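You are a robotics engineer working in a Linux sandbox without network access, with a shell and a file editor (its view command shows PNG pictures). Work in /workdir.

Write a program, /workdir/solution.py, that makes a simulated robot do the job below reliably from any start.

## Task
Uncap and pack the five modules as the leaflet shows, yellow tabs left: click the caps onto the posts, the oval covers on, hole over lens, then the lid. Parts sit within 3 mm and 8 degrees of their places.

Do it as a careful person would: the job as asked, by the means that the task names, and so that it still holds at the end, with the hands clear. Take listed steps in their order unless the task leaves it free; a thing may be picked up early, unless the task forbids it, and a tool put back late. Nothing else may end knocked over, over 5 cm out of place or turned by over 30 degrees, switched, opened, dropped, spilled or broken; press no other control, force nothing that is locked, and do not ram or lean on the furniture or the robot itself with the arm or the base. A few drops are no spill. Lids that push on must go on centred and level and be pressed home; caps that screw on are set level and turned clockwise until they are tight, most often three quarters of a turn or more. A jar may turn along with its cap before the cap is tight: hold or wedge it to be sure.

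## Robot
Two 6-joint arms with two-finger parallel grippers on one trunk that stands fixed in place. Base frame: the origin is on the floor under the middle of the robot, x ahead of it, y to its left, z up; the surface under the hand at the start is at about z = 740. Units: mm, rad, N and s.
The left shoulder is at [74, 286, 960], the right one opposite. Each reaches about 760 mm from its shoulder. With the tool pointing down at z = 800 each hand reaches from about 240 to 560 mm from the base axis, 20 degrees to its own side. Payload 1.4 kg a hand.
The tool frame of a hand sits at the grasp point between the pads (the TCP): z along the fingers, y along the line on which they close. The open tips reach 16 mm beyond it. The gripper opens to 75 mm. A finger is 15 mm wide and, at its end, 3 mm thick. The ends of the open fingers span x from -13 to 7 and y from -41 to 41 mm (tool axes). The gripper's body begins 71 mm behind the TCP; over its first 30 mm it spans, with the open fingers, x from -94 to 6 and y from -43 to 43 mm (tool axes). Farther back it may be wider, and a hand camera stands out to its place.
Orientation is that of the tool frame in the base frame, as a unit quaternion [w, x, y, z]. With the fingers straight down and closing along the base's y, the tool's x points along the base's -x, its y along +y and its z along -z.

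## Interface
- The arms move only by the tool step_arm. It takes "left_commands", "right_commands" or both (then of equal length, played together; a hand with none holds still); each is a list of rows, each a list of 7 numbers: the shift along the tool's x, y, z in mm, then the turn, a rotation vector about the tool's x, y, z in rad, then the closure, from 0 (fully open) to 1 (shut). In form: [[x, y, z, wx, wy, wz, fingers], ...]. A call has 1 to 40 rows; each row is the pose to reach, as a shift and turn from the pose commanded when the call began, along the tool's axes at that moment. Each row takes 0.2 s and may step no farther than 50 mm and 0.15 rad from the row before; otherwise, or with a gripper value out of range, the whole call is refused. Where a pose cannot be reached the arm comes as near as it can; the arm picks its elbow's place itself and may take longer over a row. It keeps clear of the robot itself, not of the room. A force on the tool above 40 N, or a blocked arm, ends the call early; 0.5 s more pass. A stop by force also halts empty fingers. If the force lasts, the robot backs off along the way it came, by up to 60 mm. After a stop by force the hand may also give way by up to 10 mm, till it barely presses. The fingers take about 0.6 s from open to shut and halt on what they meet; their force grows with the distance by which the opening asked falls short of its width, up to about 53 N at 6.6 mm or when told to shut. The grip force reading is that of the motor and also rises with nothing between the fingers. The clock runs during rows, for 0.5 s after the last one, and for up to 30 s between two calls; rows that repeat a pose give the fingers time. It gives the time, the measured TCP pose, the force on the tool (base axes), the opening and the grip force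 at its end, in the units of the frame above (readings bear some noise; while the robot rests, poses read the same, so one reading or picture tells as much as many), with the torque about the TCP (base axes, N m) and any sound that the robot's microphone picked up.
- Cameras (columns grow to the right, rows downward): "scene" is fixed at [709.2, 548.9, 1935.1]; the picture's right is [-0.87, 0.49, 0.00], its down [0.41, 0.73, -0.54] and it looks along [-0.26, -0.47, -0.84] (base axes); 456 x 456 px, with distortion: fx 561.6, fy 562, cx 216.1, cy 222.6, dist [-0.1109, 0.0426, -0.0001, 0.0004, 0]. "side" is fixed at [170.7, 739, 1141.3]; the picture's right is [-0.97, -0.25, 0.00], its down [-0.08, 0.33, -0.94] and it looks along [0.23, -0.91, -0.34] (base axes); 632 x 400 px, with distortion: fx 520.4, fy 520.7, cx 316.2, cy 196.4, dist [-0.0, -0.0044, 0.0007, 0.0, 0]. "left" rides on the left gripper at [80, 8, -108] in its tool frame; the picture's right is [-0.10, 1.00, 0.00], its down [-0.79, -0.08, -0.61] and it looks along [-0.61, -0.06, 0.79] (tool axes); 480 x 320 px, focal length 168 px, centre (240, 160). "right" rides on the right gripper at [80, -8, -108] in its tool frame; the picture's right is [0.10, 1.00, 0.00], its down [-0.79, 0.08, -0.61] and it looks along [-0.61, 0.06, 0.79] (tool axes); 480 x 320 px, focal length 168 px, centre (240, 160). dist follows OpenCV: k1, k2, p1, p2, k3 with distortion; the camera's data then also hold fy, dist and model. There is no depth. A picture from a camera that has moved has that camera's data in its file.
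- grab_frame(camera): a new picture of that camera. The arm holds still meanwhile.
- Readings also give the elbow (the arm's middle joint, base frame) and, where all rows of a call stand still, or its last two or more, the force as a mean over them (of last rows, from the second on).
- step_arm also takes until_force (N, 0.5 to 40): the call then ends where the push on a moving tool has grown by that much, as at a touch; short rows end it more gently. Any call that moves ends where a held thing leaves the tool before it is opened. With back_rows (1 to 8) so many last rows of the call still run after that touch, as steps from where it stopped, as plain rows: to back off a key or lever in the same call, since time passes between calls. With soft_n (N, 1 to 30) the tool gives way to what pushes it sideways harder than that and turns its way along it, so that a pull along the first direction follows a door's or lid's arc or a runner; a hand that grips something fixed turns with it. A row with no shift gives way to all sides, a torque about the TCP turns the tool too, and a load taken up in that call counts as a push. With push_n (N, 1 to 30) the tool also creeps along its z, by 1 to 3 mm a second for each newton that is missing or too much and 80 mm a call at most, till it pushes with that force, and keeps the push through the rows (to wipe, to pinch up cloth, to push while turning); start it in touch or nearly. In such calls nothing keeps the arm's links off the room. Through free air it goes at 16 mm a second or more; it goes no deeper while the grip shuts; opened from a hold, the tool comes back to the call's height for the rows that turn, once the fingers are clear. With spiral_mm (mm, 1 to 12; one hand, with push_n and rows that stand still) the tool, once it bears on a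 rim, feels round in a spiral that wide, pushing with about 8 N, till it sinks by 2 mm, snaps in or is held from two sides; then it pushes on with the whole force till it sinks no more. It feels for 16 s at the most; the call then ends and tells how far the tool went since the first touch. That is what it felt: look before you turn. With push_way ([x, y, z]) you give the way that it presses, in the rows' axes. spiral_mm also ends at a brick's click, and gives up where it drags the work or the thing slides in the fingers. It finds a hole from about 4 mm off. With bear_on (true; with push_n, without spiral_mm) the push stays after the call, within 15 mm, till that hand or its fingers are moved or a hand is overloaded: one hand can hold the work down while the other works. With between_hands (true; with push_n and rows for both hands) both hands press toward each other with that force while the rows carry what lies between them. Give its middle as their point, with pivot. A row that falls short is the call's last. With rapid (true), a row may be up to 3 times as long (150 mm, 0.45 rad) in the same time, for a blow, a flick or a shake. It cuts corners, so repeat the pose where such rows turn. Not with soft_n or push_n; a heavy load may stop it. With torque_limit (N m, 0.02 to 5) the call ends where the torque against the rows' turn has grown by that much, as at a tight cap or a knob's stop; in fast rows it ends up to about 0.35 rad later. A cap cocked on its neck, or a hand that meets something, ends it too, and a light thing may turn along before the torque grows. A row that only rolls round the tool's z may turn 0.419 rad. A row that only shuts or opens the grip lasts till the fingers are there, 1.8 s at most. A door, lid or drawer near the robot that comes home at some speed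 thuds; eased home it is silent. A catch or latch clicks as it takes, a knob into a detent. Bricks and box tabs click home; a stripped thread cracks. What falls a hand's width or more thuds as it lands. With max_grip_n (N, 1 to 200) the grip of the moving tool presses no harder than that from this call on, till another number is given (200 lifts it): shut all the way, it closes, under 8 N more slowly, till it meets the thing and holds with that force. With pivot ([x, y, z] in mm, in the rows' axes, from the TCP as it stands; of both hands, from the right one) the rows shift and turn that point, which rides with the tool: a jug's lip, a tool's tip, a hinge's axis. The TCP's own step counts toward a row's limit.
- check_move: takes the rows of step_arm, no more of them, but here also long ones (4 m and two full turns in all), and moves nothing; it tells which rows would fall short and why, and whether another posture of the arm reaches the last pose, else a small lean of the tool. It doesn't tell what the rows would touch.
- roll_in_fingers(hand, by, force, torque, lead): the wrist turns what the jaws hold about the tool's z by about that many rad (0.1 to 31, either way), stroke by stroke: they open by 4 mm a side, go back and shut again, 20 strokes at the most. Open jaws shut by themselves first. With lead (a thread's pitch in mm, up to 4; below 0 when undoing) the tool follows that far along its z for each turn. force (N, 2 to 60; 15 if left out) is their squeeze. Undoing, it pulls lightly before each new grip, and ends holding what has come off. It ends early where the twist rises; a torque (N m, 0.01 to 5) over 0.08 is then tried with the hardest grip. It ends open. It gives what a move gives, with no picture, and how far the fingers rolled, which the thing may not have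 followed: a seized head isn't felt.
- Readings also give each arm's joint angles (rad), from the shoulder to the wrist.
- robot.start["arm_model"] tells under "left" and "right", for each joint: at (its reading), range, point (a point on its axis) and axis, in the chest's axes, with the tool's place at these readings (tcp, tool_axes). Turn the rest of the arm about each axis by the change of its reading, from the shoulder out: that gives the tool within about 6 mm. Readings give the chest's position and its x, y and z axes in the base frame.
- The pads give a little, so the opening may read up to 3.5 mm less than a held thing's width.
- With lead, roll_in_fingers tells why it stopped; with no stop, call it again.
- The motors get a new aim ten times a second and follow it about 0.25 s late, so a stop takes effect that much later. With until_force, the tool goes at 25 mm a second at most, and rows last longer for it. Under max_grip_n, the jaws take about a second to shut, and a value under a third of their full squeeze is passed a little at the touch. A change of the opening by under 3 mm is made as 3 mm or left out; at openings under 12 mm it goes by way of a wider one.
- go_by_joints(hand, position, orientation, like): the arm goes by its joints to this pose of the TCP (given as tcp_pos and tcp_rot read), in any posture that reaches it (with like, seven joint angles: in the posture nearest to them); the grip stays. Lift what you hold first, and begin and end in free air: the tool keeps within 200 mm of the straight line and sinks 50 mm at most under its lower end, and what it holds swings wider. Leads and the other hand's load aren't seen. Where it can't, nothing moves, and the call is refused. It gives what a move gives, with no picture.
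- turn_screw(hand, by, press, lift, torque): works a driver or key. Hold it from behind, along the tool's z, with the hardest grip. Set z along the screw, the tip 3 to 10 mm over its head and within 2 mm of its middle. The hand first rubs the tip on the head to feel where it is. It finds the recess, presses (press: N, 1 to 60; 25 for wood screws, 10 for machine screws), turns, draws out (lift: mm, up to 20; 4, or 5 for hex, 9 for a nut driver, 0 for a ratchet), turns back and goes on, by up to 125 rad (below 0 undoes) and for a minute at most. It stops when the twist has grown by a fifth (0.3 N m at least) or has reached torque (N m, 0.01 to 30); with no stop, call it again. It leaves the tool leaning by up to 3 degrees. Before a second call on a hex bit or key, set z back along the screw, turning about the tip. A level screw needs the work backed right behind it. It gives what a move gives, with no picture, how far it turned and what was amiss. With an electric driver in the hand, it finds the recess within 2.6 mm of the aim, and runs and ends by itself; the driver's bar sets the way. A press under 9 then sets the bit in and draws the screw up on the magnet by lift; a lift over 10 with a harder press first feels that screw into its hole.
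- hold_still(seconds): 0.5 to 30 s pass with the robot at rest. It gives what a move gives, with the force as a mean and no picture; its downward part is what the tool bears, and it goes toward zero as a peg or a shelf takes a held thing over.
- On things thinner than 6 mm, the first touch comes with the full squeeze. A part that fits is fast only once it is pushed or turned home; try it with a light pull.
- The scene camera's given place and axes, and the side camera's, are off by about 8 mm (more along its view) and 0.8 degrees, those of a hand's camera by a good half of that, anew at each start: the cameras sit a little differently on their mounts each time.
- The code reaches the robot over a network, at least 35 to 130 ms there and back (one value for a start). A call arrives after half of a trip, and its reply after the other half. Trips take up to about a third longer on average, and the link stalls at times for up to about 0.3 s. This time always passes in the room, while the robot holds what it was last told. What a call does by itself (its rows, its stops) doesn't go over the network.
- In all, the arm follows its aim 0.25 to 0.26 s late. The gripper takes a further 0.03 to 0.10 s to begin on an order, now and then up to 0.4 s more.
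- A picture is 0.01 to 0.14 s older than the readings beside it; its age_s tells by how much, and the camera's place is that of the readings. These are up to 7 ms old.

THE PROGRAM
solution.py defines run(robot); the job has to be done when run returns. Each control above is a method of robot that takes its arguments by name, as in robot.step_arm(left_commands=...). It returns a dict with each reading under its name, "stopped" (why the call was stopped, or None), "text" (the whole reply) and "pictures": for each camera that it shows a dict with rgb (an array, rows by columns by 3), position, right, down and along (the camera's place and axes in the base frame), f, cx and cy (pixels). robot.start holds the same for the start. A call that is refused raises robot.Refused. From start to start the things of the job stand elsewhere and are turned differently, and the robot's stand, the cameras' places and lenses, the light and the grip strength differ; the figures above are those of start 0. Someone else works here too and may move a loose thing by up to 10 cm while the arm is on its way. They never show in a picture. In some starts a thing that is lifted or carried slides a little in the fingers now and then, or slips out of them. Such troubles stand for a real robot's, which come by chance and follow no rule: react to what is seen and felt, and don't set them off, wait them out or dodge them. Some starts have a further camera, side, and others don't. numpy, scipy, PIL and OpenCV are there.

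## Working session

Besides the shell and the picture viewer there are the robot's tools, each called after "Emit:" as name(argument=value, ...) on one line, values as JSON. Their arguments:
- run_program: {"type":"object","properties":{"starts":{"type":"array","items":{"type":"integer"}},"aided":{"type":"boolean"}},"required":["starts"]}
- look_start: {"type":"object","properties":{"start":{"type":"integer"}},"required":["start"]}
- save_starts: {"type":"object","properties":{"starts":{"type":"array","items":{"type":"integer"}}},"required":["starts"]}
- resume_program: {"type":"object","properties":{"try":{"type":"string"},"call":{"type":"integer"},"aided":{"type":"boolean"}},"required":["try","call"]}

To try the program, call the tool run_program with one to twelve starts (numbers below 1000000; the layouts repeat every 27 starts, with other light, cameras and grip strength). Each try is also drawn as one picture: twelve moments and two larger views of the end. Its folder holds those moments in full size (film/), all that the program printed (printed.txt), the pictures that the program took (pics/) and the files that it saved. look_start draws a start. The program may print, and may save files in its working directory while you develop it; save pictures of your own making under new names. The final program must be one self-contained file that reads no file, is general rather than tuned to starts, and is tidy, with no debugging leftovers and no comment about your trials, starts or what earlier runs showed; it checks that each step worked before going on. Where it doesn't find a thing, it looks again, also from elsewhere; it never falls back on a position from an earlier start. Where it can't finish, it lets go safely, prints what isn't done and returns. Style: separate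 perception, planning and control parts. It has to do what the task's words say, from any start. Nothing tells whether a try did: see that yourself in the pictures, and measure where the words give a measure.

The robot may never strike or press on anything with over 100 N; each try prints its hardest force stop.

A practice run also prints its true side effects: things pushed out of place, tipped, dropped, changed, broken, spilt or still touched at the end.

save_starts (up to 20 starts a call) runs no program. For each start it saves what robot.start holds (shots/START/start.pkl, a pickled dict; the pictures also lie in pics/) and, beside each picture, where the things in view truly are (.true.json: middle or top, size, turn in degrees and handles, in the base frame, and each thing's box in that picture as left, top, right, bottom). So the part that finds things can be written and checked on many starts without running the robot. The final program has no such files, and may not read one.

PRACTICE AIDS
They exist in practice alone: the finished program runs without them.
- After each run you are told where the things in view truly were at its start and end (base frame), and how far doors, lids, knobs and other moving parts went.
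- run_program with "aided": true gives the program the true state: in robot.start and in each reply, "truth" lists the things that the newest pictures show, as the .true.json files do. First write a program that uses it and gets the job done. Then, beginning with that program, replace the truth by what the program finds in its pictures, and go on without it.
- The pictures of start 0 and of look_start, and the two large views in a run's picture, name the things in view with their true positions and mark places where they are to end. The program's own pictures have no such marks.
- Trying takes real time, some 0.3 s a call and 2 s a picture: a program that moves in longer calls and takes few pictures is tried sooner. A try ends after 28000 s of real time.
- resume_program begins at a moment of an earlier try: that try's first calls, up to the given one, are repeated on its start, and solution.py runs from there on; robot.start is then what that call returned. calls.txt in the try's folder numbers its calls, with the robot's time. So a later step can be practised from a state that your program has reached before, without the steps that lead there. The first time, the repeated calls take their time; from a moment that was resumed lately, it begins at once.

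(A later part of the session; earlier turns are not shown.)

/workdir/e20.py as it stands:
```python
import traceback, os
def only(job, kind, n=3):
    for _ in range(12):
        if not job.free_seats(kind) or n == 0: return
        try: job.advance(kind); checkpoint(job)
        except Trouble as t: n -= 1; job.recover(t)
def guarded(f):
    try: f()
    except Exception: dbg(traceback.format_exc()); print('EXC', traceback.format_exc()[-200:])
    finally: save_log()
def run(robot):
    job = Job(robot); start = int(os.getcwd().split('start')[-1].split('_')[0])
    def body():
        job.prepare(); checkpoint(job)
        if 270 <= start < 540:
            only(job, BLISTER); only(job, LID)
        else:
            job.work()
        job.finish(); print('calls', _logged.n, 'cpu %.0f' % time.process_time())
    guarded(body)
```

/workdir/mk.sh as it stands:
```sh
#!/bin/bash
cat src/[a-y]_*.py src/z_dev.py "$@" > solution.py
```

```bash
cd /workdir; cat src/g_skills.py
```

```text
# ======================================================================================
# Control: looking, taking, handing over and pressing home
# ======================================================================================

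class Seating:
    """How a kind of thing goes into its seat."""

    def __init__(self, entry, inside, leeway, squareness, push):
        self.entry = entry                  # how far it goes in
        self.inside = inside                # how much of that it has to have gone before it may be pushed
        self.leeway = np.array(leeway)      # how well it has to be aimed, along its x and y
        self.squareness = squareness        # the weights of errors in tilt and in turn, in mm per rad
        self.push = push                    # the force that takes it home


SEATINGS = {BLISTER: Seating(5.0, 1.6, (0.45, 0.45), (50, 110), 4.0), CAP: Seating(9.3, -2.0, (0.7, 0.7), (20, 0), 30.0),
            MODULE: Seating(11.0, 1.2, (0.7, 0.7), (25, 25), 4.0), COVER: Seating(8.2, 1.2, (0.3, 0.6), (35, 35), 30.0),
            LID: Seating(6.5, 1.6, (0.35, 0.35), (20, 160), 26.0)}
FEELING = 1.6 * np.array([(0, 0), (0, 0), (1, -1), (-1, -1), (0, 1), (1, 1), (-1, 1), (0, -2), (2, 0), (-2, 0)])


class Hands:
    """What the two arms can do with the things of the scene."""

    CALIBRATION_VIEWS = [(0, 15, 290, 18), (35, 25, 240, 15), (-35, 25, 240, 15), (0, 35, 210, 12), (0, 5, 230, 30),
                         (50, 5, 220, 22), (-50, 10, 220, 22), (0, 20, 200, 16)]    # turn, lean, distance, off centre

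    def __init__(self, robot):
        self.link, self.calibration = Link(robot), Calibration()
        self.left, self.right = self.arms = [Arm(self.link, side, self.calibration) for side in ("left", "right")]
        self.scene = Scene()
        self.planner = Planner(self.scene, self.arms)
        self.met = {}       # the postures in which the hands last met

    # ---- getting about

    def travel(self, arm, goal, rest=3):
        reply = arm.follow(self.planner.route(arm, goal), rest)
        self.carry_along()
        if reply["stopped"] or np.linalg.norm((arm.tool - goal)[:3, 3]) > 15:
            raise Trouble(f"the {arm.side} hand did not get through: {reply['stopped']}")

    def move(self, arm, goal, speed=60.0, rest=3):
        reply = arm.move(goal, speed, rest)
        self.carry_along()
        if reply["stopped"]:
            raise Trouble(f"the {arm.side} hand was stopped: {reply['stopped']}")
        return reply

    def view(self, arm, target, distance, turn=0.0, lean=0.0, off=16 * DEG):
        """Take the hand to where its camera sees the target; false if that cannot be done."""
        tool = self.planner.view(arm, target, distance, turn, lean, off)
        with contextlib.suppress(Trouble):
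            if tool is not None:
                self.travel(arm, tool)
                return True
        return False

    def stand_by(self, arm):
        station = arm.station(-0.5, 300, 900)
        if np.linalg.norm((arm.tool - station)[:3, 3]) > 30:
            self.travel(arm, station, 0)

    def carry_along(self):
        for arm in self.arms:
            if arm.load:
                arm.load.pose = arm.tool @ arm.load_pose

    # ---- looking

    def look(self, arm, at_other=False):
        """A shot from the hand's camera; the plate, if it is in view, corrects the arm's pose."""
        self.carry_along()
        shot, other = arm.look(), self.planner.other(arm).hulls()
        shape, hulls = self.scene.landmark()
        clear = shot.masked(hulls + other)
        if np.linalg.norm(shot.eye - apply(self.scene.plate, [-40, 0, 0])) < 300 and clear.share_seen(shape, self.scene.plate) > 0.4:
            fit = fit_shape(clear, shape, self.scene.plate, [4, 4, 4, 0.02, 0.02, 0.02], reaches=(6, 4, 2.5, 1.5))
            before = arm.tool  # DEV
            if fit.share > 0.6 and fit.matched > 50:
                arm.learn_from_plate(shot, fit)
                self.carry_along()
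            dbg('    plate', fit.matched, '%.2f' % fit.share, (arm.tool - before)[:3, 3])  # DEV
        return shot if at_other else shot.masked(other)

    def calibrate(self, arm):
        """Learn the arm's errors from views of the plate; gives the shots that showed it."""
        shots = []
        for turn, lean, distance, off in self.CALIBRATION_VIEWS:
            if self.view(arm, apply(self.scene.plate, [-35, 0, 8]), distance, turn * DEG, lean * DEG, off * DEG):
                shot = arm.look().masked(self.planner.other(arm).hulls())
                fit = search_plate(shot, BARE_PLATE, self.scene.plate)
                if fit.share > 0.6 and arm.learn_from_plate(shot, fit) < Calibration.OUTLIER:
                    self.scene.plate = self.calibration.plate()
                    shots.append(shot)
                dbg('  cal', arm.side, fit.matched, '%.2f' % fit.share, len(shots))  # DEV
        return shots

    def sight(self, arm, thing, reach):
        """Look at a loose thing and bring its pose up to date; false if it does not show."""
        shot = self.look(arm).masked(self.scene.clutter(thing), 1)
        if not thing.refine(shot, reach):
            return False
        thing.find_front(shot)
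        show(self, 'sight', thing)  # DEV
        return True

    def recognise(self, arm, thing):
        """The same for a first close look: the thing may lie otherwise, or be something else, than it seemed."""
        shot = self.look(arm).masked(self.scene.clutter(thing), 1)
        thing.doubt(LOOSE)
        if len(thing.kinds) > 1 or thing.kind in (COVER, OVERTURNED_COVER):
            found = self.scene.identify([shot], thing.pose, thing.kinds, 12)
            if found is None:
                return False
            agree = np.sign(found.pose[:3, 0] @ thing.pose[:3, 0])
            front = found.front + agree * thing.front * (found.kind is thing.kind)
            thing.kind, thing.pose, thing.front = found.kind, found.pose, front
        if not thing.refine(shot, 12, span(24 * DEG, 8 * DEG) if thing.kind.period else [0]):
            return False
        thing.find_front(shot)
        show(self, 'recognise', thing)  # DEV
        return True

    def look_over(self, arm, thing, grip):
        """Recognise the thing from beside its grasp; from other sides too, since a glare may hide its outline."""
        for tool in self.planner.side_views(arm, thing.level @ grip):
            self.travel(arm, tool)
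            if self.recognise(arm, thing):
                return
        raise Lost(thing, "is not where it was")

    def inspect(self, arm, thing):
        """Look at a thing in its seat from aslant; true if it shows there as it should."""
        self.stand_by(self.planner.other(arm))
        target, expected = thing.place + 10 * UP, thing.pose
        for turn, lean in ((0, 28), (25, 18), (-25, 18)):
            if self.view(arm, target, 230 if thing.kind.long else 150, self.planner.square_on(arm, target) + turn * DEG, lean * DEG):
                thing.pose, shot = expected, self.look(arm)
                seen = thing.shows_seated(shot.masked(self.scene.clutter(thing), 0) if thing.kind is BLISTER else shot)
                show(self, 'inspect %s %.1f' % (seen, thing.footing), thing)  # DEV
                if seen:
                    return True
        return False

    def check_seat(self, arm, thing):
        if self.inspect(arm, thing):
            return
        if thing.kind is BLISTER:
            thing.seat = None
            raise Trouble("the blister does not lie flat in its nest")
        raise Lost(thing, "is not in its seat")

    def feel_load(self, arm):
        thing = arm.load
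        if thing and arm.width < 2 * min(thing.kind.waist[:2]) - 5:
            arm.load = None
            raise Lost(thing, "slipped out of the fingers")

    def check_load(self, arm, fresh=False):
        """See that the load is still in the fingers, and how it sits there; gives the shot."""
        self.feel_load(arm)
        thing, kind, turns, shot = arm.load, arm.load.kind, [0.0], self.look(arm)
        if kind is MODULE and not fresh:    # its outline is lost in the shade of a pocket
            return shot
        if fresh and kind.oval and DEG < abs(kind.askew(inverse(arm.load_pose))) < 60 * DEG:
            turns = np.linspace(0, kind.askew(inverse(arm.load_pose)), 9)
        spread = [0.8, 0.2, 0.8, 0.01, 0.03, 0.03] if fresh else [0.15, 0.15, 0.15, 0.005, 0.02, 0.015]
        spin, sinking = np.kron(np.eye(2), arm.load_pose[:3, :3]), np.r_[thing.pose[2, :3], 0, 0, 0]
        before = thing.pose
        for reach, wider in ((1.0 if len(turns) > 1 else 0.0, 1), (7.0, 4)):
            thing.doubt((spin.T @ np.diag(np.square(spread)) @ spin + 0.7 * np.outer(sinking, sinking)) * wider ** 2)
            if thing.refine(shot, reach, turns, enough=0.5 if kind is LID else 0.6):
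                if kind is MODULE:
                    thing.find_front(shot, 7 * DEG)
                arm.load_pose = inverse(arm.tool) @ thing.pose
                dbg('    in hand', wider, inverse(arm.tool)[:3, :3] @ (thing.pose - before)[:3, 3], pose_step(inverse(before) @ thing.pose)[3:] / DEG, 'askew %.1f' % (kind.askew(inverse(arm.load_pose)) / DEG))  # DEV
                show(self, 'held', thing)  # DEV
                return shot
        raise Trouble(f"the {kind.name} has shifted in the fingers")

    # ---- taking and letting go

    def close_on(self, arm, thing, squeeze):
        width, opening = thing.kind.width(inverse(thing.pose) @ arm.tool), arm.width
        arm.set_width(0, max_grip_n=squeeze)
        dbg('    closed', arm.width, 'expected %.1f' % width)  # DEV
        if not 2 * min(thing.kind.waist[:2]) - 5 < arm.width < width + 3:
            arm.set_width(opening)
            raise Trouble(f"the fingers did not close on the {thing.kind.name}")
        arm.load, arm.load_pose = thing, inverse(arm.tool) @ thing.pose
        if thing.kind.long or thing.kind is MODULE and arm.width < 2 * MODULE.waist[0] + 1:
            arm.load_pose = inverse(thing.kind.squared(inverse(arm.load_pose)))
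        arm.load_pose[1, 3] = 0.0

    def let_go(self, arm, gap=4.0):
        self.carry_along()
        arm.set_width(arm.width + 1 + 2 * gap)
        arm.load = None

    def approach(self, thing, plan_for):
        """Bring a hand close over the thing, as the plan has it, which is made anew if the thing lies otherwise."""
        for attempt in range(4):
            plan, kind, before = plan_for(thing), thing.kind, thing.pose
            if plan.arm is None:
                raise Trouble(f"no hand can get at the {kind.name}")
            arm, grip = plan.arm, plan.grasp.grips
            dbg('  plan', kind.name, arm.side, 'cost %.1f' % plan.cost, 'final', plan.final, 'lean %.0f' % (180 - tilt_of(grip) / DEG), 'askew %.0f' % (kind.askew(grip) / DEG), 'open %.1f' % plan.grasp.openings, None if plan.goal is None else plan.goal[:3, 3])  # DEV
            self.stand_by(self.planner.other(arm))
            arm.closure = 1 - plan.grasp.openings / Arm.OPEN
            self.look_over(arm, thing, grip)
            if thing.kind is not kind:
                raise Trouble(f"what seemed a {kind.name} is a {thing.kind.name}")
            if self.unmoved(before, thing.pose):
                clear, seen = max(kind.height - apply(grip, TIP_CORNER)[2], 0), False
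                for height in (clear + 18, clear + 5):
                    self.move(arm, raised(thing.level @ grip, height))
                    seen |= self.sight(arm, thing, 3)
                if (seen or attempt > 0) and self.unmoved(before, thing.pose, 1.6):
                    return plan
        raise Trouble(f"the {thing.kind.name} does not show clearly")

    @staticmethod
    def unmoved(before, after, leeway=1.0):
        change = pose_step(inverse(before) @ after)
        return np.linalg.norm(change[:2]) < 5 * leeway and abs(change[5]) < 10 * DEG * leeway

    def take(self, thing, plan_for):
        """Pick a thing up; gives the arm that has it."""
        plan = self.approach(thing, plan_for)
        arm, goal = plan.arm, thing.level @ plan.grasp.grips
        self.move(arm, goal, 30)
        arm.settle(goal, min(0.3 * plan.grasp.gaps + 0.2, 1.0))
        dbg('    settled', (arm.tool - goal)[:3, 3])  # DEV
        self.close_on(arm, thing, thing.kind.squeeze)
        self.move(arm, raised(arm.tool, 22), 50)
        self.check_load(arm, fresh=True)
        return arm

    # ---- setting down

    def push(self, arm, force, point, shares=(0.3, 0.55, 0.8, 1.0)):
        """Push harder and harder; true if something clicked."""
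        base, lead, last, clicks = arm.aim_q, arm.force_lead(force, point), 0.0, self.link.clicks
        for share in shares:
            reply = arm.send(arm.spaced([base + s * lead for s in ((last + share) / 2, share, share, share)]))
            last = share
            dbg('    push %.0f' % (share * np.linalg.norm(force)), arm.force, arm.tool[:3, 3], arm.width)  # DEV
            if self.link.clicks > clicks or reply["stopped"]:
                break
        return self.link.clicks > clicks

    def relax(self, arm):
        arm.send(arm.spaced([arm.q] * 2))
        self.carry_along()

    def holding(self, arm, goal, height=0.0):
        """The tool's pose with the load this high over its goal."""
        return raised(goal @ inverse(arm.load_pose), height)

    def set_down(self, arm, goal):
        thing = arm.load
        self.stand_by(self.planner.other(arm))
        self.travel(arm, self.holding(arm, goal, 14))
        self.feel_load(arm)
        self.look(arm)
        self.move(arm, self.holding(arm, goal, -3), 20)
        self.relax(arm)
        self.let_go(arm)
        thing.pose = flat_pose(*thing.place[:2], goal[2, 3], yaw_of(thing.pose))
        self.move(arm, raised(arm.tool, 40))
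        self.recognise(arm, thing)

    def lay_down(self, arm):
        """Get rid of the load, whichever way up it is held, close over a free spot."""
        self.stand_by(self.planner.other(arm))
        tool, spots = arm.station(0.0, 330, 900), self.planner.free_spots(arm.load)[0][:, :3, 3]
        spot = spots[np.linalg.norm(spots - tool[:3, 3], axis=1).argmin()]
        tool = pose(spot, tool[:3, :3])
        tool = raised(tool, spot[2] - self.planner.lowest(arm, tool) - 6)
        self.travel(arm, tool)
        self.let_go(arm)
        self.move(arm, raised(arm.tool, 40))

    def find_foot(self, arm, spot):
        """Stand the load on a known floor for a moment: one camera cannot tell how deep in the fingers it sits."""
        thing = arm.load
        self.travel(arm, self.holding(arm, spot, 12))
        self.check_load(arm)
        self.move(arm, self.holding(arm, spot, -6), 15)
        ray = thing.place - self.look(arm).eye
        error = ray * (spot[2, 3] - thing.place[2]) / ray[2]
        dbg('    foot', error, 'tips %.1f' % (hand_points(arm.tool, arm.width)[:, 2].min() - spot[2, 3]), arm.force)  # DEV
        if np.linalg.norm(error) < 6:
            arm.load_pose = inverse(arm.tool) @ shifted(thing.pose, error)
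        self.move(arm, raised(arm.tool, 26), 40, 0)

    def take_aim(self, arm, goal, aside, below):
        """Hold the load square, where a dip will take it into the mouth of its seat; gives that mouth.

        A module below it is loose in its pocket, so its place is taken from every new picture.
        """
        kind, seating, mouth = arm.load.kind, SEATINGS[arm.load.kind], goal
        tilt, gap = hook(kind, inverse(arm.load_pose)), 6.0 if kind is COVER else 4.5
        for attempt in range(7):
            shot = self.check_load(arm)
            if below:
                tracked = track_tab(shot, below.pose)
                below.pose = below.pose if tracked is None else tracked
                goal = raised(below.pose, COVER_ON_MODULE)
            mouth, point = raised(goal, seating.entry) @ pose([*(aside * seating.leeway), 0]), arm.load_pose[:3, 3]
            start = self.holding(arm, shifted(mouth, -gap * arm.downward(point)) @ tilt)
            if np.linalg.norm((start - arm.tool)[:3, 3]) > 4.5:
                self.move(arm, raised(start, 1), 30)
                continue
            square = arm.settle(start, 1.0, 4, (0.12, 0.12, 0.12, *np.repeat(seating.squareness, (2, 1))))
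            if arm.aim_dip(point, mouth, gap, seating.leeway) and (square or attempt > 3):
                break
        return mouth

    def work_in(self, arm, goal, below=None):
        """Dip the load gently into its seat, or a little beside that if it does not go in, and push it down."""
        thing, seating, clicks = arm.load, SEATINGS[arm.load.kind], self.link.clicks
        for attempt, aside in enumerate(FEELING):
            if attempt == 0 or below and attempt % 3 == 0:
                if below:
                    self.check_seat(arm, below)
                over = raised(below.pose, COVER_ON_MODULE) if below else goal
                self.travel(arm, self.holding(arm, over @ hook(thing.kind, inverse(arm.load_pose)), seating.entry + 18))
            n = _logged.n  # DEV
            mouth = self.take_aim(arm, goal, aside, below)
            checkpoint(self, arm=arm.side, goal=goal) if not aside.any() else 0  # DEV
            arm.dip(arm.load_pose[:3, 3], mouth[2, 3] - (5.5 if thing.kind is COVER else 4.0))
            if self.link.clicks > clicks:
                return
            self.check_load(arm)
            dbg('    DIP', thing.kind.name, aside, 'calls', _logged.n - n, (pose_step(inverse(mouth) @ thing.pose) / [1, 1, 1, DEG, DEG, DEG]).round(1), '%.1f' % (thing.footing - mouth[2, 3]), pair(thing.place) if below else '')  # DEV
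            if thing.footing < mouth[2, 3] - seating.inside and self.push_in(arm, goal):
                return
            self.move(arm, raised(arm.tool, max(mouth[2, 3] - thing.place[2], 0) + 6), 20)
        raise Trouble(f"the {thing.kind.name} finds no way into its seat")

    def push_in(self, arm, goal):
        """Take the load the rest of the way; true if it clicks or is seen to be down."""
        thing, force, clicks = arm.load, SEATINGS[arm.load.kind].push, self.link.clicks
        self.move(arm, self.holding(arm, goal, -1), 12)
        if self.link.clicks == clicks:
            self.push(arm, -force * UP, thing.place, (0.3, 0.5, 0.7, 0.85, 1.0) if force > 5 else (1.0,))
        self.relax(arm)
        try:
            self.check_load(arm)
        except Trouble:
            if self.link.clicks == clicks:
                raise
        dbg('    DOWN', thing.kind.name, (pose_step(inverse(goal) @ thing.pose) / [1, 1, 1, DEG, DEG, DEG]).round(1), '%.1f' % (thing.footing - goal[2, 3]), self.link.clicks - clicks)  # DEV
        return self.link.clicks > clicks or thing.footing < goal[2, 3] + 3.0

    def centre(self, arm, goal):
        """Slide a covered module to the middle of its pocket."""
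        with contextlib.suppress(Trouble):
            for _ in range(3):
                if np.linalg.norm((arm.load.place - goal[:3, 3])[:2]) < 1.3 and abs(yaw_of(inverse(goal) @ arm.load.pose)) < 3 * DEG:
                    return
                arm.settle(self.holding(arm, goal, 1.0), 0.9, 5)
                self.check_load(arm)
                dbg('    centred', (pose_step(inverse(goal) @ arm.load.pose) / [1, 1, 1, DEG, DEG, DEG]).round(1))  # DEV

    def gauge_lid(self, arm):
        """See exactly how the clear lid sits in the fingers: it shows best before a red tray."""
        lid, tool = arm.load, self.planner.over_tray(arm)
        if tool is not None:
            self.travel(arm, tool)
            self.feel_load(arm)
            shot = self.look(arm)
            lid.doubt([3, 0.3, 2, 0.01, 0.02, 0.015])
            before = lid.pose  # DEV
            if lid.refine(shot, 4, shape=LID_OVER_TRAY, enough=0.4):
                arm.load_pose = inverse(arm.tool) @ lid.pose
            dbg('    gauged', pose_step(inverse(before) @ lid.pose) / [1, 1, 1, DEG, DEG, DEG], np.sqrt(np.diag(lid.covariance)))  # DEV

    def hover(self, arm, goal, height):
        """Hold the lid exactly over its seat, where there is but a millimetre of play."""
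        self.travel(arm, self.holding(arm, goal, height + 20))
        self.look(arm)
        self.move(arm, self.holding(arm, goal, height + 1), 20)
        for _ in range(5):
            self.look(arm)
            if arm.settle(self.holding(arm, goal, height), 0.45, 8, (1, 1, 0.3, 20, 20, 70)):
                break
        self.feel_load(arm)
        self.carry_along()
        dbg('    hovers', pose_step(inverse(goal) @ arm.load.pose) / [1, 1, 1, DEG, DEG, DEG])  # DEV
        checkpoint(self, arm=arm.side, goal=goal)  # DEV

    def press_home(self, thing, force, along=0.0):
        """Press on the top of a thing with the shut finger tips; true if it clicked."""
        before, thing.pose = thing.pose, thing.pose @ pose([along, 0, 0])
        plan, top, thing.pose = self.planner.press(thing), thing.level, before
        if plan.arm is None:
            raise Trouble(f"no hand can press the {thing.kind.name} home")
        arm, clicks = plan.arm, self.link.clicks
        self.stand_by(self.planner.other(arm))
        arm.closure = 1.0
        self.travel(arm, raised(top @ plan.grasp.grips, 14))
        self.look(arm)
        self.move(arm, top @ plan.grasp.grips, 20)
        self.push(arm, -force * UP, apply(top, thing.kind.height * UP))
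        self.relax(arm)
        self.move(arm, raised(arm.tool, 25), 60, 0)
        return self.link.clicks > clicks

    # ---- from hand to hand

    def join(self, holder, kind, shape, squeeze):
        """Let the other hand take hold of the holder's load from the far side, where it shows this shape."""
        thing, taker = holder.load, self.planner.other(holder)
        place, grasp = self.planner.meeting(holder, Grasps.facing(kind, inverse(holder.load_pose)))
        side = -np.sign(grasp.grips[2, 2])
        dbg('  meeting', place[:3, 3], place[:3, 2])  # DEV
        self.travel(holder, place @ inverse(holder.load_pose))
        self.check_load(holder)
        seen = Thing(kind, thing.pose)
        seen.doubt([4, 4, 3, 0.01, 0.01, 0.2])

        def waiting(behind):
            return seen.pose @ pose(behind * side * UP) @ grasp.grips

        def see(reach, turns=(0.0,)):
            before = seen.pose
            if not seen.refine(self.look(taker, True), reach, turns, shape):
                raise Trouble(f"the {taker.side} hand does not see the {thing.kind.name} in the other")
            grasp.grips = flat_pose(0, 0, 0, -yaw_of(inverse(before) @ seen.pose)) @ grasp.grips
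            dbg('    taker sees', pose_step(inverse(thing.pose) @ seen.pose) / [1, 1, 1, DEG, DEG, DEG], np.sqrt(np.diag(seen.covariance))[:3])  # DEV

        taker.closure = 1 - grasp.openings / Arm.OPEN
        self.travel(taker, waiting(45))
        with self.backing_off(taker):
            see(12, np.arange(0, np.pi, 10 * DEG) if shape is CONTACTS else [0.0])
            face = 0.0 if side < 0 else kind.height
            overlap = (side * (face - apply(grasp.grips, [TIP_CORNER, TIP_CORNER * [-1, 1, 1]])[:, 2])).max()
            self.move(taker, waiting(overlap + 10))
            see(3)

            in_holder = inverse(holder.tool) @ seen.pose
            taker.set_width(12)
            self.move(taker, waiting(overlap - 7), 20)
            gap = side * (inverse(holder.tool @ in_holder) @ taker.tool - grasp.grips)[2, 3] - overlap
            dbg('    touch: gap %.1f' % gap, 'holder moved', (holder.tool @ in_holder - seen.pose)[:3, 3], taker.force, holder.force)  # DEV
            in_holder = in_holder @ pose(side * gap * UP)
            seen.pose = holder.tool @ in_holder
            self.move(taker, waiting(overlap + 8), 40, 0)
            taker.set_width(grasp.openings)

            seen.pose = holder.tool @ in_holder
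            seen.doubt([2, 2, 0.3, 0.005, 0.005, 0.03])
            see(3)
            self.move(taker, waiting(0), 25)
            taker.settle(waiting(0), 1.0)
            self.feel_load(holder)
            self.close_on(taker, seen, squeeze)
        return seen

    @contextlib.contextmanager
    def backing_off(self, arm):
        """If anything goes wrong near the other hand, this one draws back the way it came."""
        try:
            yield
        except Trouble:
            self.draw_back(arm, -arm.tool[:3, 2])
            raise

    def draw_back(self, arm, way, distance=45.0):
        self.move(arm, shifted(arm.tool, distance * way), 50, 0)

    def pull_apart(self, holder, taker):
        """Draw the holder's part off the taker's, along the axis of the latter."""
        axis, before = taker.load.pose[:3, 2], holder.tool - taker.tool
        popped = self.push(holder, 28 * axis, holder.load.place, (0.2, 0.4, 0.6, 0.8, 1.0))
        if not popped and ((holder.tool - taker.tool - before)[:3, 3] @ axis < 12 or taker.width < 18):
            self.relax(holder)
            self.let_go(taker, 8)
            self.draw_back(taker, -axis)
            raise Trouble("the cap does not come off")
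        self.draw_back(holder, axis)

    def hand_back(self, giver):
        """Pass a module that is held from below to the other hand, in the postures in which they met."""
        module, taker = giver.load, self.planner.other(giver)
        give, take = (arm.tool_at(*self.met[arm.side]) for arm in (giver, taker))
        place = give @ giver.load_pose
        axis = place[:3, 2]
        take = place @ self.planner.square_grip(taker, MODULE, place, inverse(place) @ take)
        taker.closure = 1 - 36 / Arm.OPEN
        self.stand_by(taker)
        self.travel(giver, shifted(give, -20 * axis), 0)
        self.move(giver, give)
        giver.settle(give)
        self.feel_load(giver)
        self.travel(taker, shifted(take, 60 * axis))
        with self.backing_off(taker):
            self.move(taker, shifted(take, 20 * axis), 50)
            before = module.pose
            module.find_front(self.look(taker, True))
            giver.load_pose = giver.load_pose @ inverse(before) @ module.pose
            self.close_on_head(taker, module, take, axis)
        self.let_go(giver, 8)
        self.draw_back(giver, -axis)
        self.stand_by(giver)
        return taker

    def close_on_head(self, arm, module, grip, axis):
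        """Take a module by its head; where the fingers meet its wider base, they try again farther out."""
        for out in (1.0, 3.0, 5.0, 7.0, -2.0):
            self.move(arm, shifted(grip, out * axis), 25)
            arm.settle(shifted(grip, out * axis), 1.0, 5)
            self.carry_along()
            module.pose = shifted(module.pose, (out - 1) * axis)
            with contextlib.suppress(Trouble):
                return self.close_on(arm, module, MODULE.squeeze)
        raise Trouble("the fingers do not close on the module's head")
```

```bash
cd /workdir; ./mk.sh e20.py; python -c "import solution" && cat src/d_scene.py src/z_dev.py
```

```text
# ======================================================================================
# Perception: what is where
# ======================================================================================

LOOSE = np.array([5.0, 5.0, 2.0, 0.008, 0.008, 0.2])       # the doubt about a thing that lies somewhere
SEATED = np.array([1.5, 1.5, 1.5, 0.02, 0.02, 0.1])        # and about one that was just put in its place
SMALL_KINDS = (CAPPED, MODULE, CAP, COVER, OVERTURNED_COVER)
BENCH = ((150.0, -600.0), (780.0, 580.0))


class Thing:
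    """A part of the job, with its pose and the covariance of that pose."""

    def __init__(self, kind, frame, kinds=None, score=1.0):
        self.kind, self.pose, self.seat = kind, frame, None
        self.kinds, self.score = kinds or (kind,), score    # what it may yet turn out to be, and how well it showed
        self.front = 0.0                                    # the evidence that it faces as the pose has it
        self.home = False                                   # whether it has clicked into its seat
        self.failures = 0
        self.doubt(LOOSE)

    def doubt(self, spread):
        self.covariance = np.diag(np.square(spread)) if np.ndim(spread) == 1 else spread
        self.seen_from = None

    @property
    def place(self):
        return self.pose[:3, 3]

    @property
    def level(self):
        return flat_pose(*self.place, yaw_of(self.pose))

    @property
    def hull(self):
        return apply(self.pose, self.kind.shape.corners)

    @property
    def footing(self):
        """The height of the highest side of its foot."""
        return self.place[2] + np.max(np.abs(self.pose[2, :2]) * self.kind.size[:2])

    @property
    def block(self):
        half_x, half_y, radius = self.kind.size if self.seat is None else self.kind.waist
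        block = Block(self.pose, half_x, half_y, self.kind.height, radius)
        if self.kind is BLISTER:
            return Hollowed(block, [Block(self.pose @ frame, POCKET_HALF, POCKET_HALF, 40, 8.2) for frame in POCKETS])
        return block

    def lies_in(self, blister):
        return blister is not self and (np.abs(apply(inverse(blister.pose), self.place)[:2]) < blister.kind.size[:2]).all()

    def refine(self, shot, reach=0.0, turns=(0.0,), shape=None, enough=0.6):
        """Take in one more shot; false if the thing does not show where it should."""
        shape = shape or (self.kind.shape if self.seat is None else self.kind.seated)
        start = self.pose
        if reach:
            start = search_near([shot], shape, start, reach, turns, limit=0.1 if self.kind is LID else 0.4)[1]
        expected = self.pose @ flat_pose(0, 0, 0, yaw_of(inverse(self.pose) @ start))
        spin = np.kron(np.eye(2), expected[:3, :3].T @ self.pose[:3, :3])
        drift = 0.3 + 0.008 * np.linalg.norm(shot.eye - self.seen_from) if self.seen_from is not None else 0.0
        covariance = spin @ self.covariance @ spin.T + np.diag(np.square([drift, drift, drift, 1e-3, 1e-3, 4e-3]))
        fit = fit_shape(shot, shape, start, covariance, expected, (3, 2, 1.5), 2.5 if self.kind is LID else 5.0)
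        if fit.share < enough or fit.matched < 8:
            return False
        if not self.kind.period:
            fit.pose = fit.pose @ flat_pose(0, 0, 0, -yaw_of(inverse(expected) @ fit.pose))
        self.pose, self.seen_from = fit.pose, shot.eye
        self.covariance = np.linalg.inv(np.linalg.inv(covariance) + fit.information)
        return True

    def shows_seated(self, shot):
        """Whether the thing shows in its seat, fully down and facing the right way; its pose is brought up to date."""
        if self.kind is MODULE:
            frame = track_tab(shot, self.pose)
            frame = None if frame is None else turn_about_tab(shot, frame)
            if frame is None or np.linalg.norm((frame - self.pose)[:3, 3]) > 6:
                return False
            self.pose = frame
            return True
        height = self.place[2]
        self.doubt(SEATED)
        if not self.refine(shot, 2, span(12 * DEG, 6 * DEG) if self.kind is COVER else [0]):
            return False
        if self.kind is BLISTER:
            if self.footing > height + 2.0:
                return False
            self.pose = flat_pose(*self.place[:2], height, yaw_of(self.pose))
            self.doubt(SEATED * [1, 1, 0.03, 0.03, 0.03, 1])
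            self.refine(shot)
        return self.kind is not COVER or ring_evidence(shot, self.pose) > -0.05

    def find_front(self, shot, least=0.0):
        """Turn the pose of a module or a cover if the thing proves to face another way."""
        turn = tab_turn(shot, self.pose) if self.kind is MODULE else None
        if turn is not None:
            self.front = 1.0
        elif self.kind is COVER:
            self.front += ring_evidence(shot, self.pose)
            turn, self.front = np.pi * (self.front < 0), abs(self.front)
        if turn is not None and abs(turn) > least:
            spin = np.kron(np.eye(2), rotation(turn * UP))
            self.pose, self.covariance = self.pose @ flat_pose(0, 0, 0, turn), spin.T @ self.covariance @ spin


class Scene:
    """The fixtures and the things on the bench."""

    def __init__(self):
        self.plate, self.leaflet, self.things, self.trays = None, None, [], []

    def count(self, *kinds):
        return sum(thing.kind in kinds for thing in self.things)

    def forget(self, *things):
        self.things = [thing for thing in self.things if thing not in things]

    def loose(self, *kinds):
        return [thing for thing in self.things if thing.kind in kinds and thing.seat is None]

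    def seated(self, kind, seat=0):
        return next((thing for thing in self.things if thing.kind is kind and thing.seat == seat), None)

    def seat_pose(self, kind, seat):
        if kind is BLISTER:
            return self.plate @ NEST
        if kind is CAP:
            return raised(self.plate @ POSTS[seat], CAP_ON_POST)
        if kind is COVER:
            return raised(self.seat_pose(MODULE, seat), COVER_ON_MODULE)
        blister = self.seated(BLISTER).level
        return raised(blister, LID_ON_BLISTER) if kind is LID else blister @ POCKETS[seat]

    # ---- obstacles

    def floors(self):
        """The level surfaces above the table on which a thing may stand."""
        return ([Block(frame, *half, TRAY_FLOOR) for frame, half in self.trays]
                + [Block(self.plate @ pose([-41.25, 0, 0]), 68, 119, PLATE_TOP)])

    def floor_at(self, place):
        point = np.r_[place[:2], TABLE_Z + 1]
        for blister in self.things:
            if blister.kind is BLISTER and Thing(CAP, pose(point)).lies_in(blister):
                return blister.place[2] + POCKET_FLOOR
        return TABLE_Z + max([2 * block.half[2] for block in self.floors() if block.distance(point) < 0], default=0)

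    def blocks(self, without=()):
        """What stands above the floors."""
        if self.plate is None:
            return []
        blocks = [thing.block for thing in self.things if thing not in without]
        blocks += [Block(self.plate @ frame, 12.6, 12.6, POST_HEIGHT, 12.6) for frame in POSTS]
        for side in (-1, 1):
            blocks.append(Block(self.plate @ pose([-75, side * 80.5, PLATE_TOP]), 22.5, 9.5, 5))
            blocks.append(Block(self.plate @ pose([-41.25, side * 131, 0]), 13, 13, 7))
            for frame, (half_x, half_y) in self.trays:
                wall = TRAY_RIM / 2
                blocks.append(Block(frame @ pose([side * (half_x - wall), 0, 0]), wall, half_y, TRAY_HEIGHT))
                blocks.append(Block(frame @ pose([0, side * (half_y - wall), 0]), half_x, wall, TRAY_HEIGHT))
        leaflet, half = (self.leaflet, LEAFLET_HALF) if self.leaflet is not None else (self.plate @ pose([70, 0, 0]), 330)
        blocks.append(Block(leaflet @ LEAFLET_FACE @ pose([0, 0, -12]), LEAFLET_SLANT / 2 + 6, half + 6, 18))
        blocks.append(Block(leaflet @ pose([90, 0, 0]), 88, half + 3, 4))
        return blocks

    # ---- what a camera should see

    def landmark(self):
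        """The plate with what is fixed on it, as one shape, and the bodies that may hide it."""
        parts = [PLATE_RIM] + [Placed(POST, frame) for k, frame in enumerate(POSTS) if not self.seated(CAP, k)]
        parts += [Placed(Shape(Solid([CAP_BODY[0] + CAP_ON_POST * UP, CAP_BODY[1] + CAP_ON_POST * UP,
                                      stack(circle(12.62, 1.6), [(0, 0)])[0]], 30, BLUE),
                               Placed(CAP_DISC, pose(CAP_ON_POST * UP))), frame)
                  for k, frame in enumerate(POSTS) if self.seated(CAP, k)]
        blister = self.seated(BLISTER)
        if blister:
            rims = [rim for k, rim in enumerate(POCKET_RIMS) if not self.seated(MODULE, k)]
            parts.append(Placed(Shape(FLANGE, *rims), inverse(self.plate) @ blister.pose))
        else:
            parts.append(BRACKETS)
        hulls = [self.cover_of(thing) for thing in self.things
                 if thing.seat is None or thing.kind not in (CAP, BLISTER)]
        return Shape(*parts), hulls

    def cover_of(self, thing):
        half_x, half_y, _ = thing.kind.size
        if thing.kind.long:
            return apply(thing.pose, box_corners((-half_x, -half_y, 0), (half_x, half_y, thing.kind.height)))
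        return thing.hull

    def clutter(self, thing):
        """The small bodies that could hide this thing or be mistaken for its outline."""
        hulls = [other.hull for other in self.things if not other.kind.long and other is not thing]
        hulls += [apply(self.plate @ frame, POST.corners) for frame in POSTS]
        return [hull for hull in hulls if thing.kind.long or np.hypot(*(hull.mean(0) - thing.place)[:2]) > 10]

    def fixtures(self):
        hulls = [apply(self.plate, PLATE_RIM.corners)] + [apply(self.plate @ frame, POST.corners) for frame in POSTS]
        return hulls + ([apply(self.leaflet, LEAFLET.corners)] if self.leaflet is not None else [])

    # ---- finding things

    def find_leaflet(self, shots):
        steps = grid(np.arange(50, 260, 6.0), span(180, 12), [0], [0], [0], span(24 * DEG, 2 * DEG))
        frames = self.plate @ step_pose(steps)
        scores = sum(contrast(shot, LEAFLET, frames, blur=3.0, limit=0.2) for shot in shots) / len(shots)
        if scores.max() > 0.03:
            self.leaflet = search_near(shots, LEAFLET, frames[scores.argmax()], 12, span(2 * DEG, DEG), 2.0, limit=0.2)[1]

    def find_trays(self, shots):
        self.trays, ground = [], Map(*BENCH, TABLE_Z + TRAY_HEIGHT)
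        for half in TRAY_SIZES:
            known = [apply(frame, box_corners((-x, -y, 0), (x, y, TRAY_HEIGHT))) for frame, (x, y) in self.trays]
            score, frame = ground.match([shot.masked(self.fixtures() + known, 4) for shot in shots], half, RED, 0.05)
            if score > 0.25:
                rim = Rim(rounded_box(*half, 0, 8.0), 0, TRAY_HEIGHT, RED, BRIGHT)
                self.trays.append((search_near(shots, rim, frame, 5, span(1.5 * DEG, 0.5 * DEG))[1], half))

    def confirm(self, shots):
        """Forget the loose things that do not show where they were."""
        for thing in self.loose(BLISTER, LID, *SMALL_KINDS):
            thing.doubt(LOOSE)
            views = [shot.masked(self.clutter(thing), 1) for shot in self.nearest(shots, thing.pose)]
            if not any(thing.refine(shot, 5, enough=0.7) for shot in views):
                self.forget(thing)

    @staticmethod
    def nearest(shots, frame):
        """The three closest shots with a free view of this place."""
        return sorted((shot for shot in shots if shot.share_seen(CAPPED.shape, frame) > 0.9),
                      key=lambda shot: np.linalg.norm(shot.eye - frame[:3, 3]))[:3]

    def find_in_pockets(self, shots):
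        """Look for modules that sit as they should in pockets which were thought to be empty."""
        for seat in range(5) if self.seated(BLISTER) else ():
            module = Thing(MODULE, self.seat_pose(MODULE, seat))
            module.seat = seat
            if not self.seated(MODULE, seat) and sum(map(module.shows_seated, self.nearest(shots, module.pose))) > 1:
                self.things.append(module)

    def find_long(self, shots, kind):
        """Look for the blister or the lid."""
        hulls = self.fixtures() + [self.cover_of(thing) for thing in self.things]
        hulls += [apply(frame, box_corners((-x, -y, 0), (x, y, TRAY_HEIGHT))) for frame, (x, y) in self.trays]
        shots = [shot.masked(hulls, 1) for shot in shots]
        ground = Map((90, BENCH[0][1]), (640, 250), TABLE_Z + kind.height)
        score, frame = ground.match(shots, kind.size[:2], GREY, 0.15 if kind is BLISTER else 0.008)
        dbg('   long', kind.name, '%.2f' % score)  # DEV
        if score > 0.15:
            self.things.append(Thing(kind, frame))

    def find_small(self, shots, wanted):
        """Look for modules, caps and covers; wanted tells how many of each kind are missing."""
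        kinds, ground = tuple(kind for kind in wanted if wanted[kind] > 0), Map(*BENCH, TABLE_Z + 14)
        hulls = [apply(self.leaflet, LEAFLET.corners)] if self.leaflet is not None else []
        shots = [shot.masked(hulls) for shot in shots]
        taken = [thing.place for thing in self.things if not thing.kind.long] + [(self.plate @ post)[:3, 3] for post in POSTS]
        tried, found = [], []
        for spot in (spot for shot in shots[::-1] if kinds for spot in ground.dark_spots(shot)):
            if all(np.hypot(*(spot - other)[:2]) > gap for others, gap in ((taken, 17), (tried, 5)) for other in others):
                tried.append(spot)
                frame = flat_pose(*spot[:2], self.floor_at(spot))
                thing = self.identify(self.nearest(shots, frame), frame, kinds)
                if thing and all(np.hypot(*(thing.place - other)[:2]) > 15 for other in taken):
                    found.append(thing)
                    taken.append(thing.place)
        for kind in kinds:
            alike = [thing for thing in found if kind is (COVER if thing.kind is OVERTURNED_COVER else thing.kind)]
            dbg('   found', kind.name, np.array([t.score for t in alike]), 'of', len(tried))  # DEV
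            self.things += sorted(alike, key=lambda thing: -thing.score)[:wanted[kind]]

    def identify(self, shots, frame, kinds, reach=9.0):
        """The small thing of one of these kinds that shows best near the frame, or None."""
        best = None
        for kind in kinds if shots else ():
            shape = COVER_BODY if kind is COVER else kind.shape
            turns = np.arange(0, np.pi if kind.period else 1e-3, 20 * DEG)
            starts = [search_near([shot], shape, frame, reach, turns, 1.5, blur=0.8)[1] for shot in shots]
            scores, fits = zip(*[match(shot, shape, flat_pose(*start[:2, 3], self.floor_at(start[:3, 3]), yaw_of(start)))
                                 for shot, start in zip(shots, starts)])
            fit = fits[int(np.argmax(scores))]
            if np.mean(scores) > (best.score if best else 0.12) and fit.share > 0.72:
                rings = [contrast(shot, COVER_RING, np.array([each.pose, each.pose @ HALF_TURN]), blur=0.6, limit=1.0).max()
                         for shot, each in zip(shots, fits)]
                best = Thing(OVERTURNED_COVER if kind is COVER and max(rings) < 0.28 else kind, fit.pose, kinds, np.mean(scores))
                best.find_front(shots[int(np.argmax(scores))])
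        return best


import pickle, time
np.set_printoptions(precision=2, suppress=True, linewidth=170)
LOG = []
_out = open('dev.txt', 'w')
def dbg(*a): print(*a, file=_out, flush=True)
_call = Link.call
def _logged(self, name, **k):
    r = _call(self, name, **k); _logged.n += 1
    LOG.append(dict(n=_logged.n, name=name, args=k, reply=r, arms={a.side: dict(tool=a.tool, mount=a.mount, q=a.q.copy(), aim=a.aim_q.copy(), width=a.width) for a in self.arms}, plate=self.arms[0].calibration.plate() if self.arms else None))
    extra = [l for l in r['text'].split('\n') if not l.startswith(('left_', 'right_', 'chest', 'time_s', 'taken', 'left joints', 'right joints', 'truth'))]
    if extra or r['stopped']: dbg('   #', _logged.n, name, r['stopped'], extra)
    return r
_logged.n = 0
Link.call = _logged
def save_log(): pickle.dump(LOG, open('log.pkl', 'wb'))
_TRUE = {'blister': 'blister strip', 'cap': 'round transport', 'capped module': 'sample', 'module': 'sample', 'cover': 'oval', 'overturned cover': 'oval', 'lid': 'blister lid'}
def show(hands, label, thing, arm=None):
    T = [t for t in LOG[-1]['reply'].get('truth', []) if t['name'].startswith(_TRUE.get(thing.kind.name, '?'))]
    if arm: hands.carry_along()
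    text = ''
    if T:
        mid = apply(thing.pose, [0, 0, {'blister': 6, 'lid': 9.75, 'cap': 5.4, 'cover': 5.15, 'overturned cover': 5.15}.get(thing.kind.name, 10)])
        t = min(T, key=lambda t: np.linalg.norm(mid - t['centre']))
        text = 'err %s yaw %.1f' % ((mid - t['centre']).round(1), wrap(yaw_of(thing.pose) - t.get('yaw', 0) * DEG, thing.kind.period or 1e-9) / DEG)
    dbg('   ', _logged.n, label, thing.kind.name, thing.place.round(1), 'yaw %.0f' % (yaw_of(thing.pose) / DEG), text, 'front %.2f' % thing.front if thing.kind in (MODULE, COVER) else '')
def _kind(name): return next(v for v in globals().values() if isinstance(v, Kind) and v.name == name)
Kind.__reduce__ = lambda self: (_kind, (self.name,))
def checkpoint(job, **v):
    link = job.link; robot, link.robot = link.robot, None
    pickle.dump((job, v), open('ck%d.pkl' % _logged.n, 'wb')); link.robot = robot; dbg('checkpoint', _logged.n, 'cpu %.0f' % time.process_time())
def restore(robot, run, n):
    import glob
    job, v = pickle.load(open(glob.glob(f'/workdir/runs/{run}*/ck{n}.pkl')[0], 'rb'))
    job.link.robot = robot; _logged.n = n
    return job
import sys as _sys, types as _types
_m = _types.ModuleType('sol'); _sys.modules['sol'] = _m
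for _k, _v in list(globals().items()):
    if isinstance(_v, type) and _v.__module__ == __name__: _v.__module__ = 'sol'; setattr(_m, _k, _v)
_kind.__module__ = 'sol'; _m._kind = _kind
FITS = []
_fit = fit_shape
def fit_shape(shot, shape, start, spread, expected=None, *a, **k):
    f = _fit(shot, shape, start, spread, expected, *a, **k)
    if _sys._getframe(1).f_code.co_name not in ('identify', 'find_mount'):
        FITS.append(dict(n=_logged.n, camera=shot.camera, hidden=np.packbits(shot.hidden), shape=shape, start=start, spread=spread, expected=expected, pose=f.pose, share=f.share, matched=f.matched, by=_sys._getframe(1).f_code.co_name))
    return f
def save_log():
    pickle.dump(LOG, open('log.pkl', 'wb')); pickle.dump(FITS, open('fits.pkl', 'wb'))
def load_ck(robot, run, n):
    job, v = pickle.load(open(f'/workdir/runs/{run}/ck{n}.pkl', 'rb'))
    job.link.robot = robot; _logged.n = n
    return job, v
def pair(near):
    T = LOG[-1]['reply'].get('truth', [])
    c, m = (min((t for t in T if t['name'].startswith(name)), key=lambda t: np.linalg.norm(t['centre'] - near), default=None) for name in ('oval', 'sample'))
    return '?' if not c or not m else 'true %s yaw %d %d tilt %s %s mod %s' % (np.subtract(c['centre'], m['centre']).astype(int), c['yaw'], m['yaw'], c['tilt'], m['tilt'], np.array(m['centre'], int))
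```

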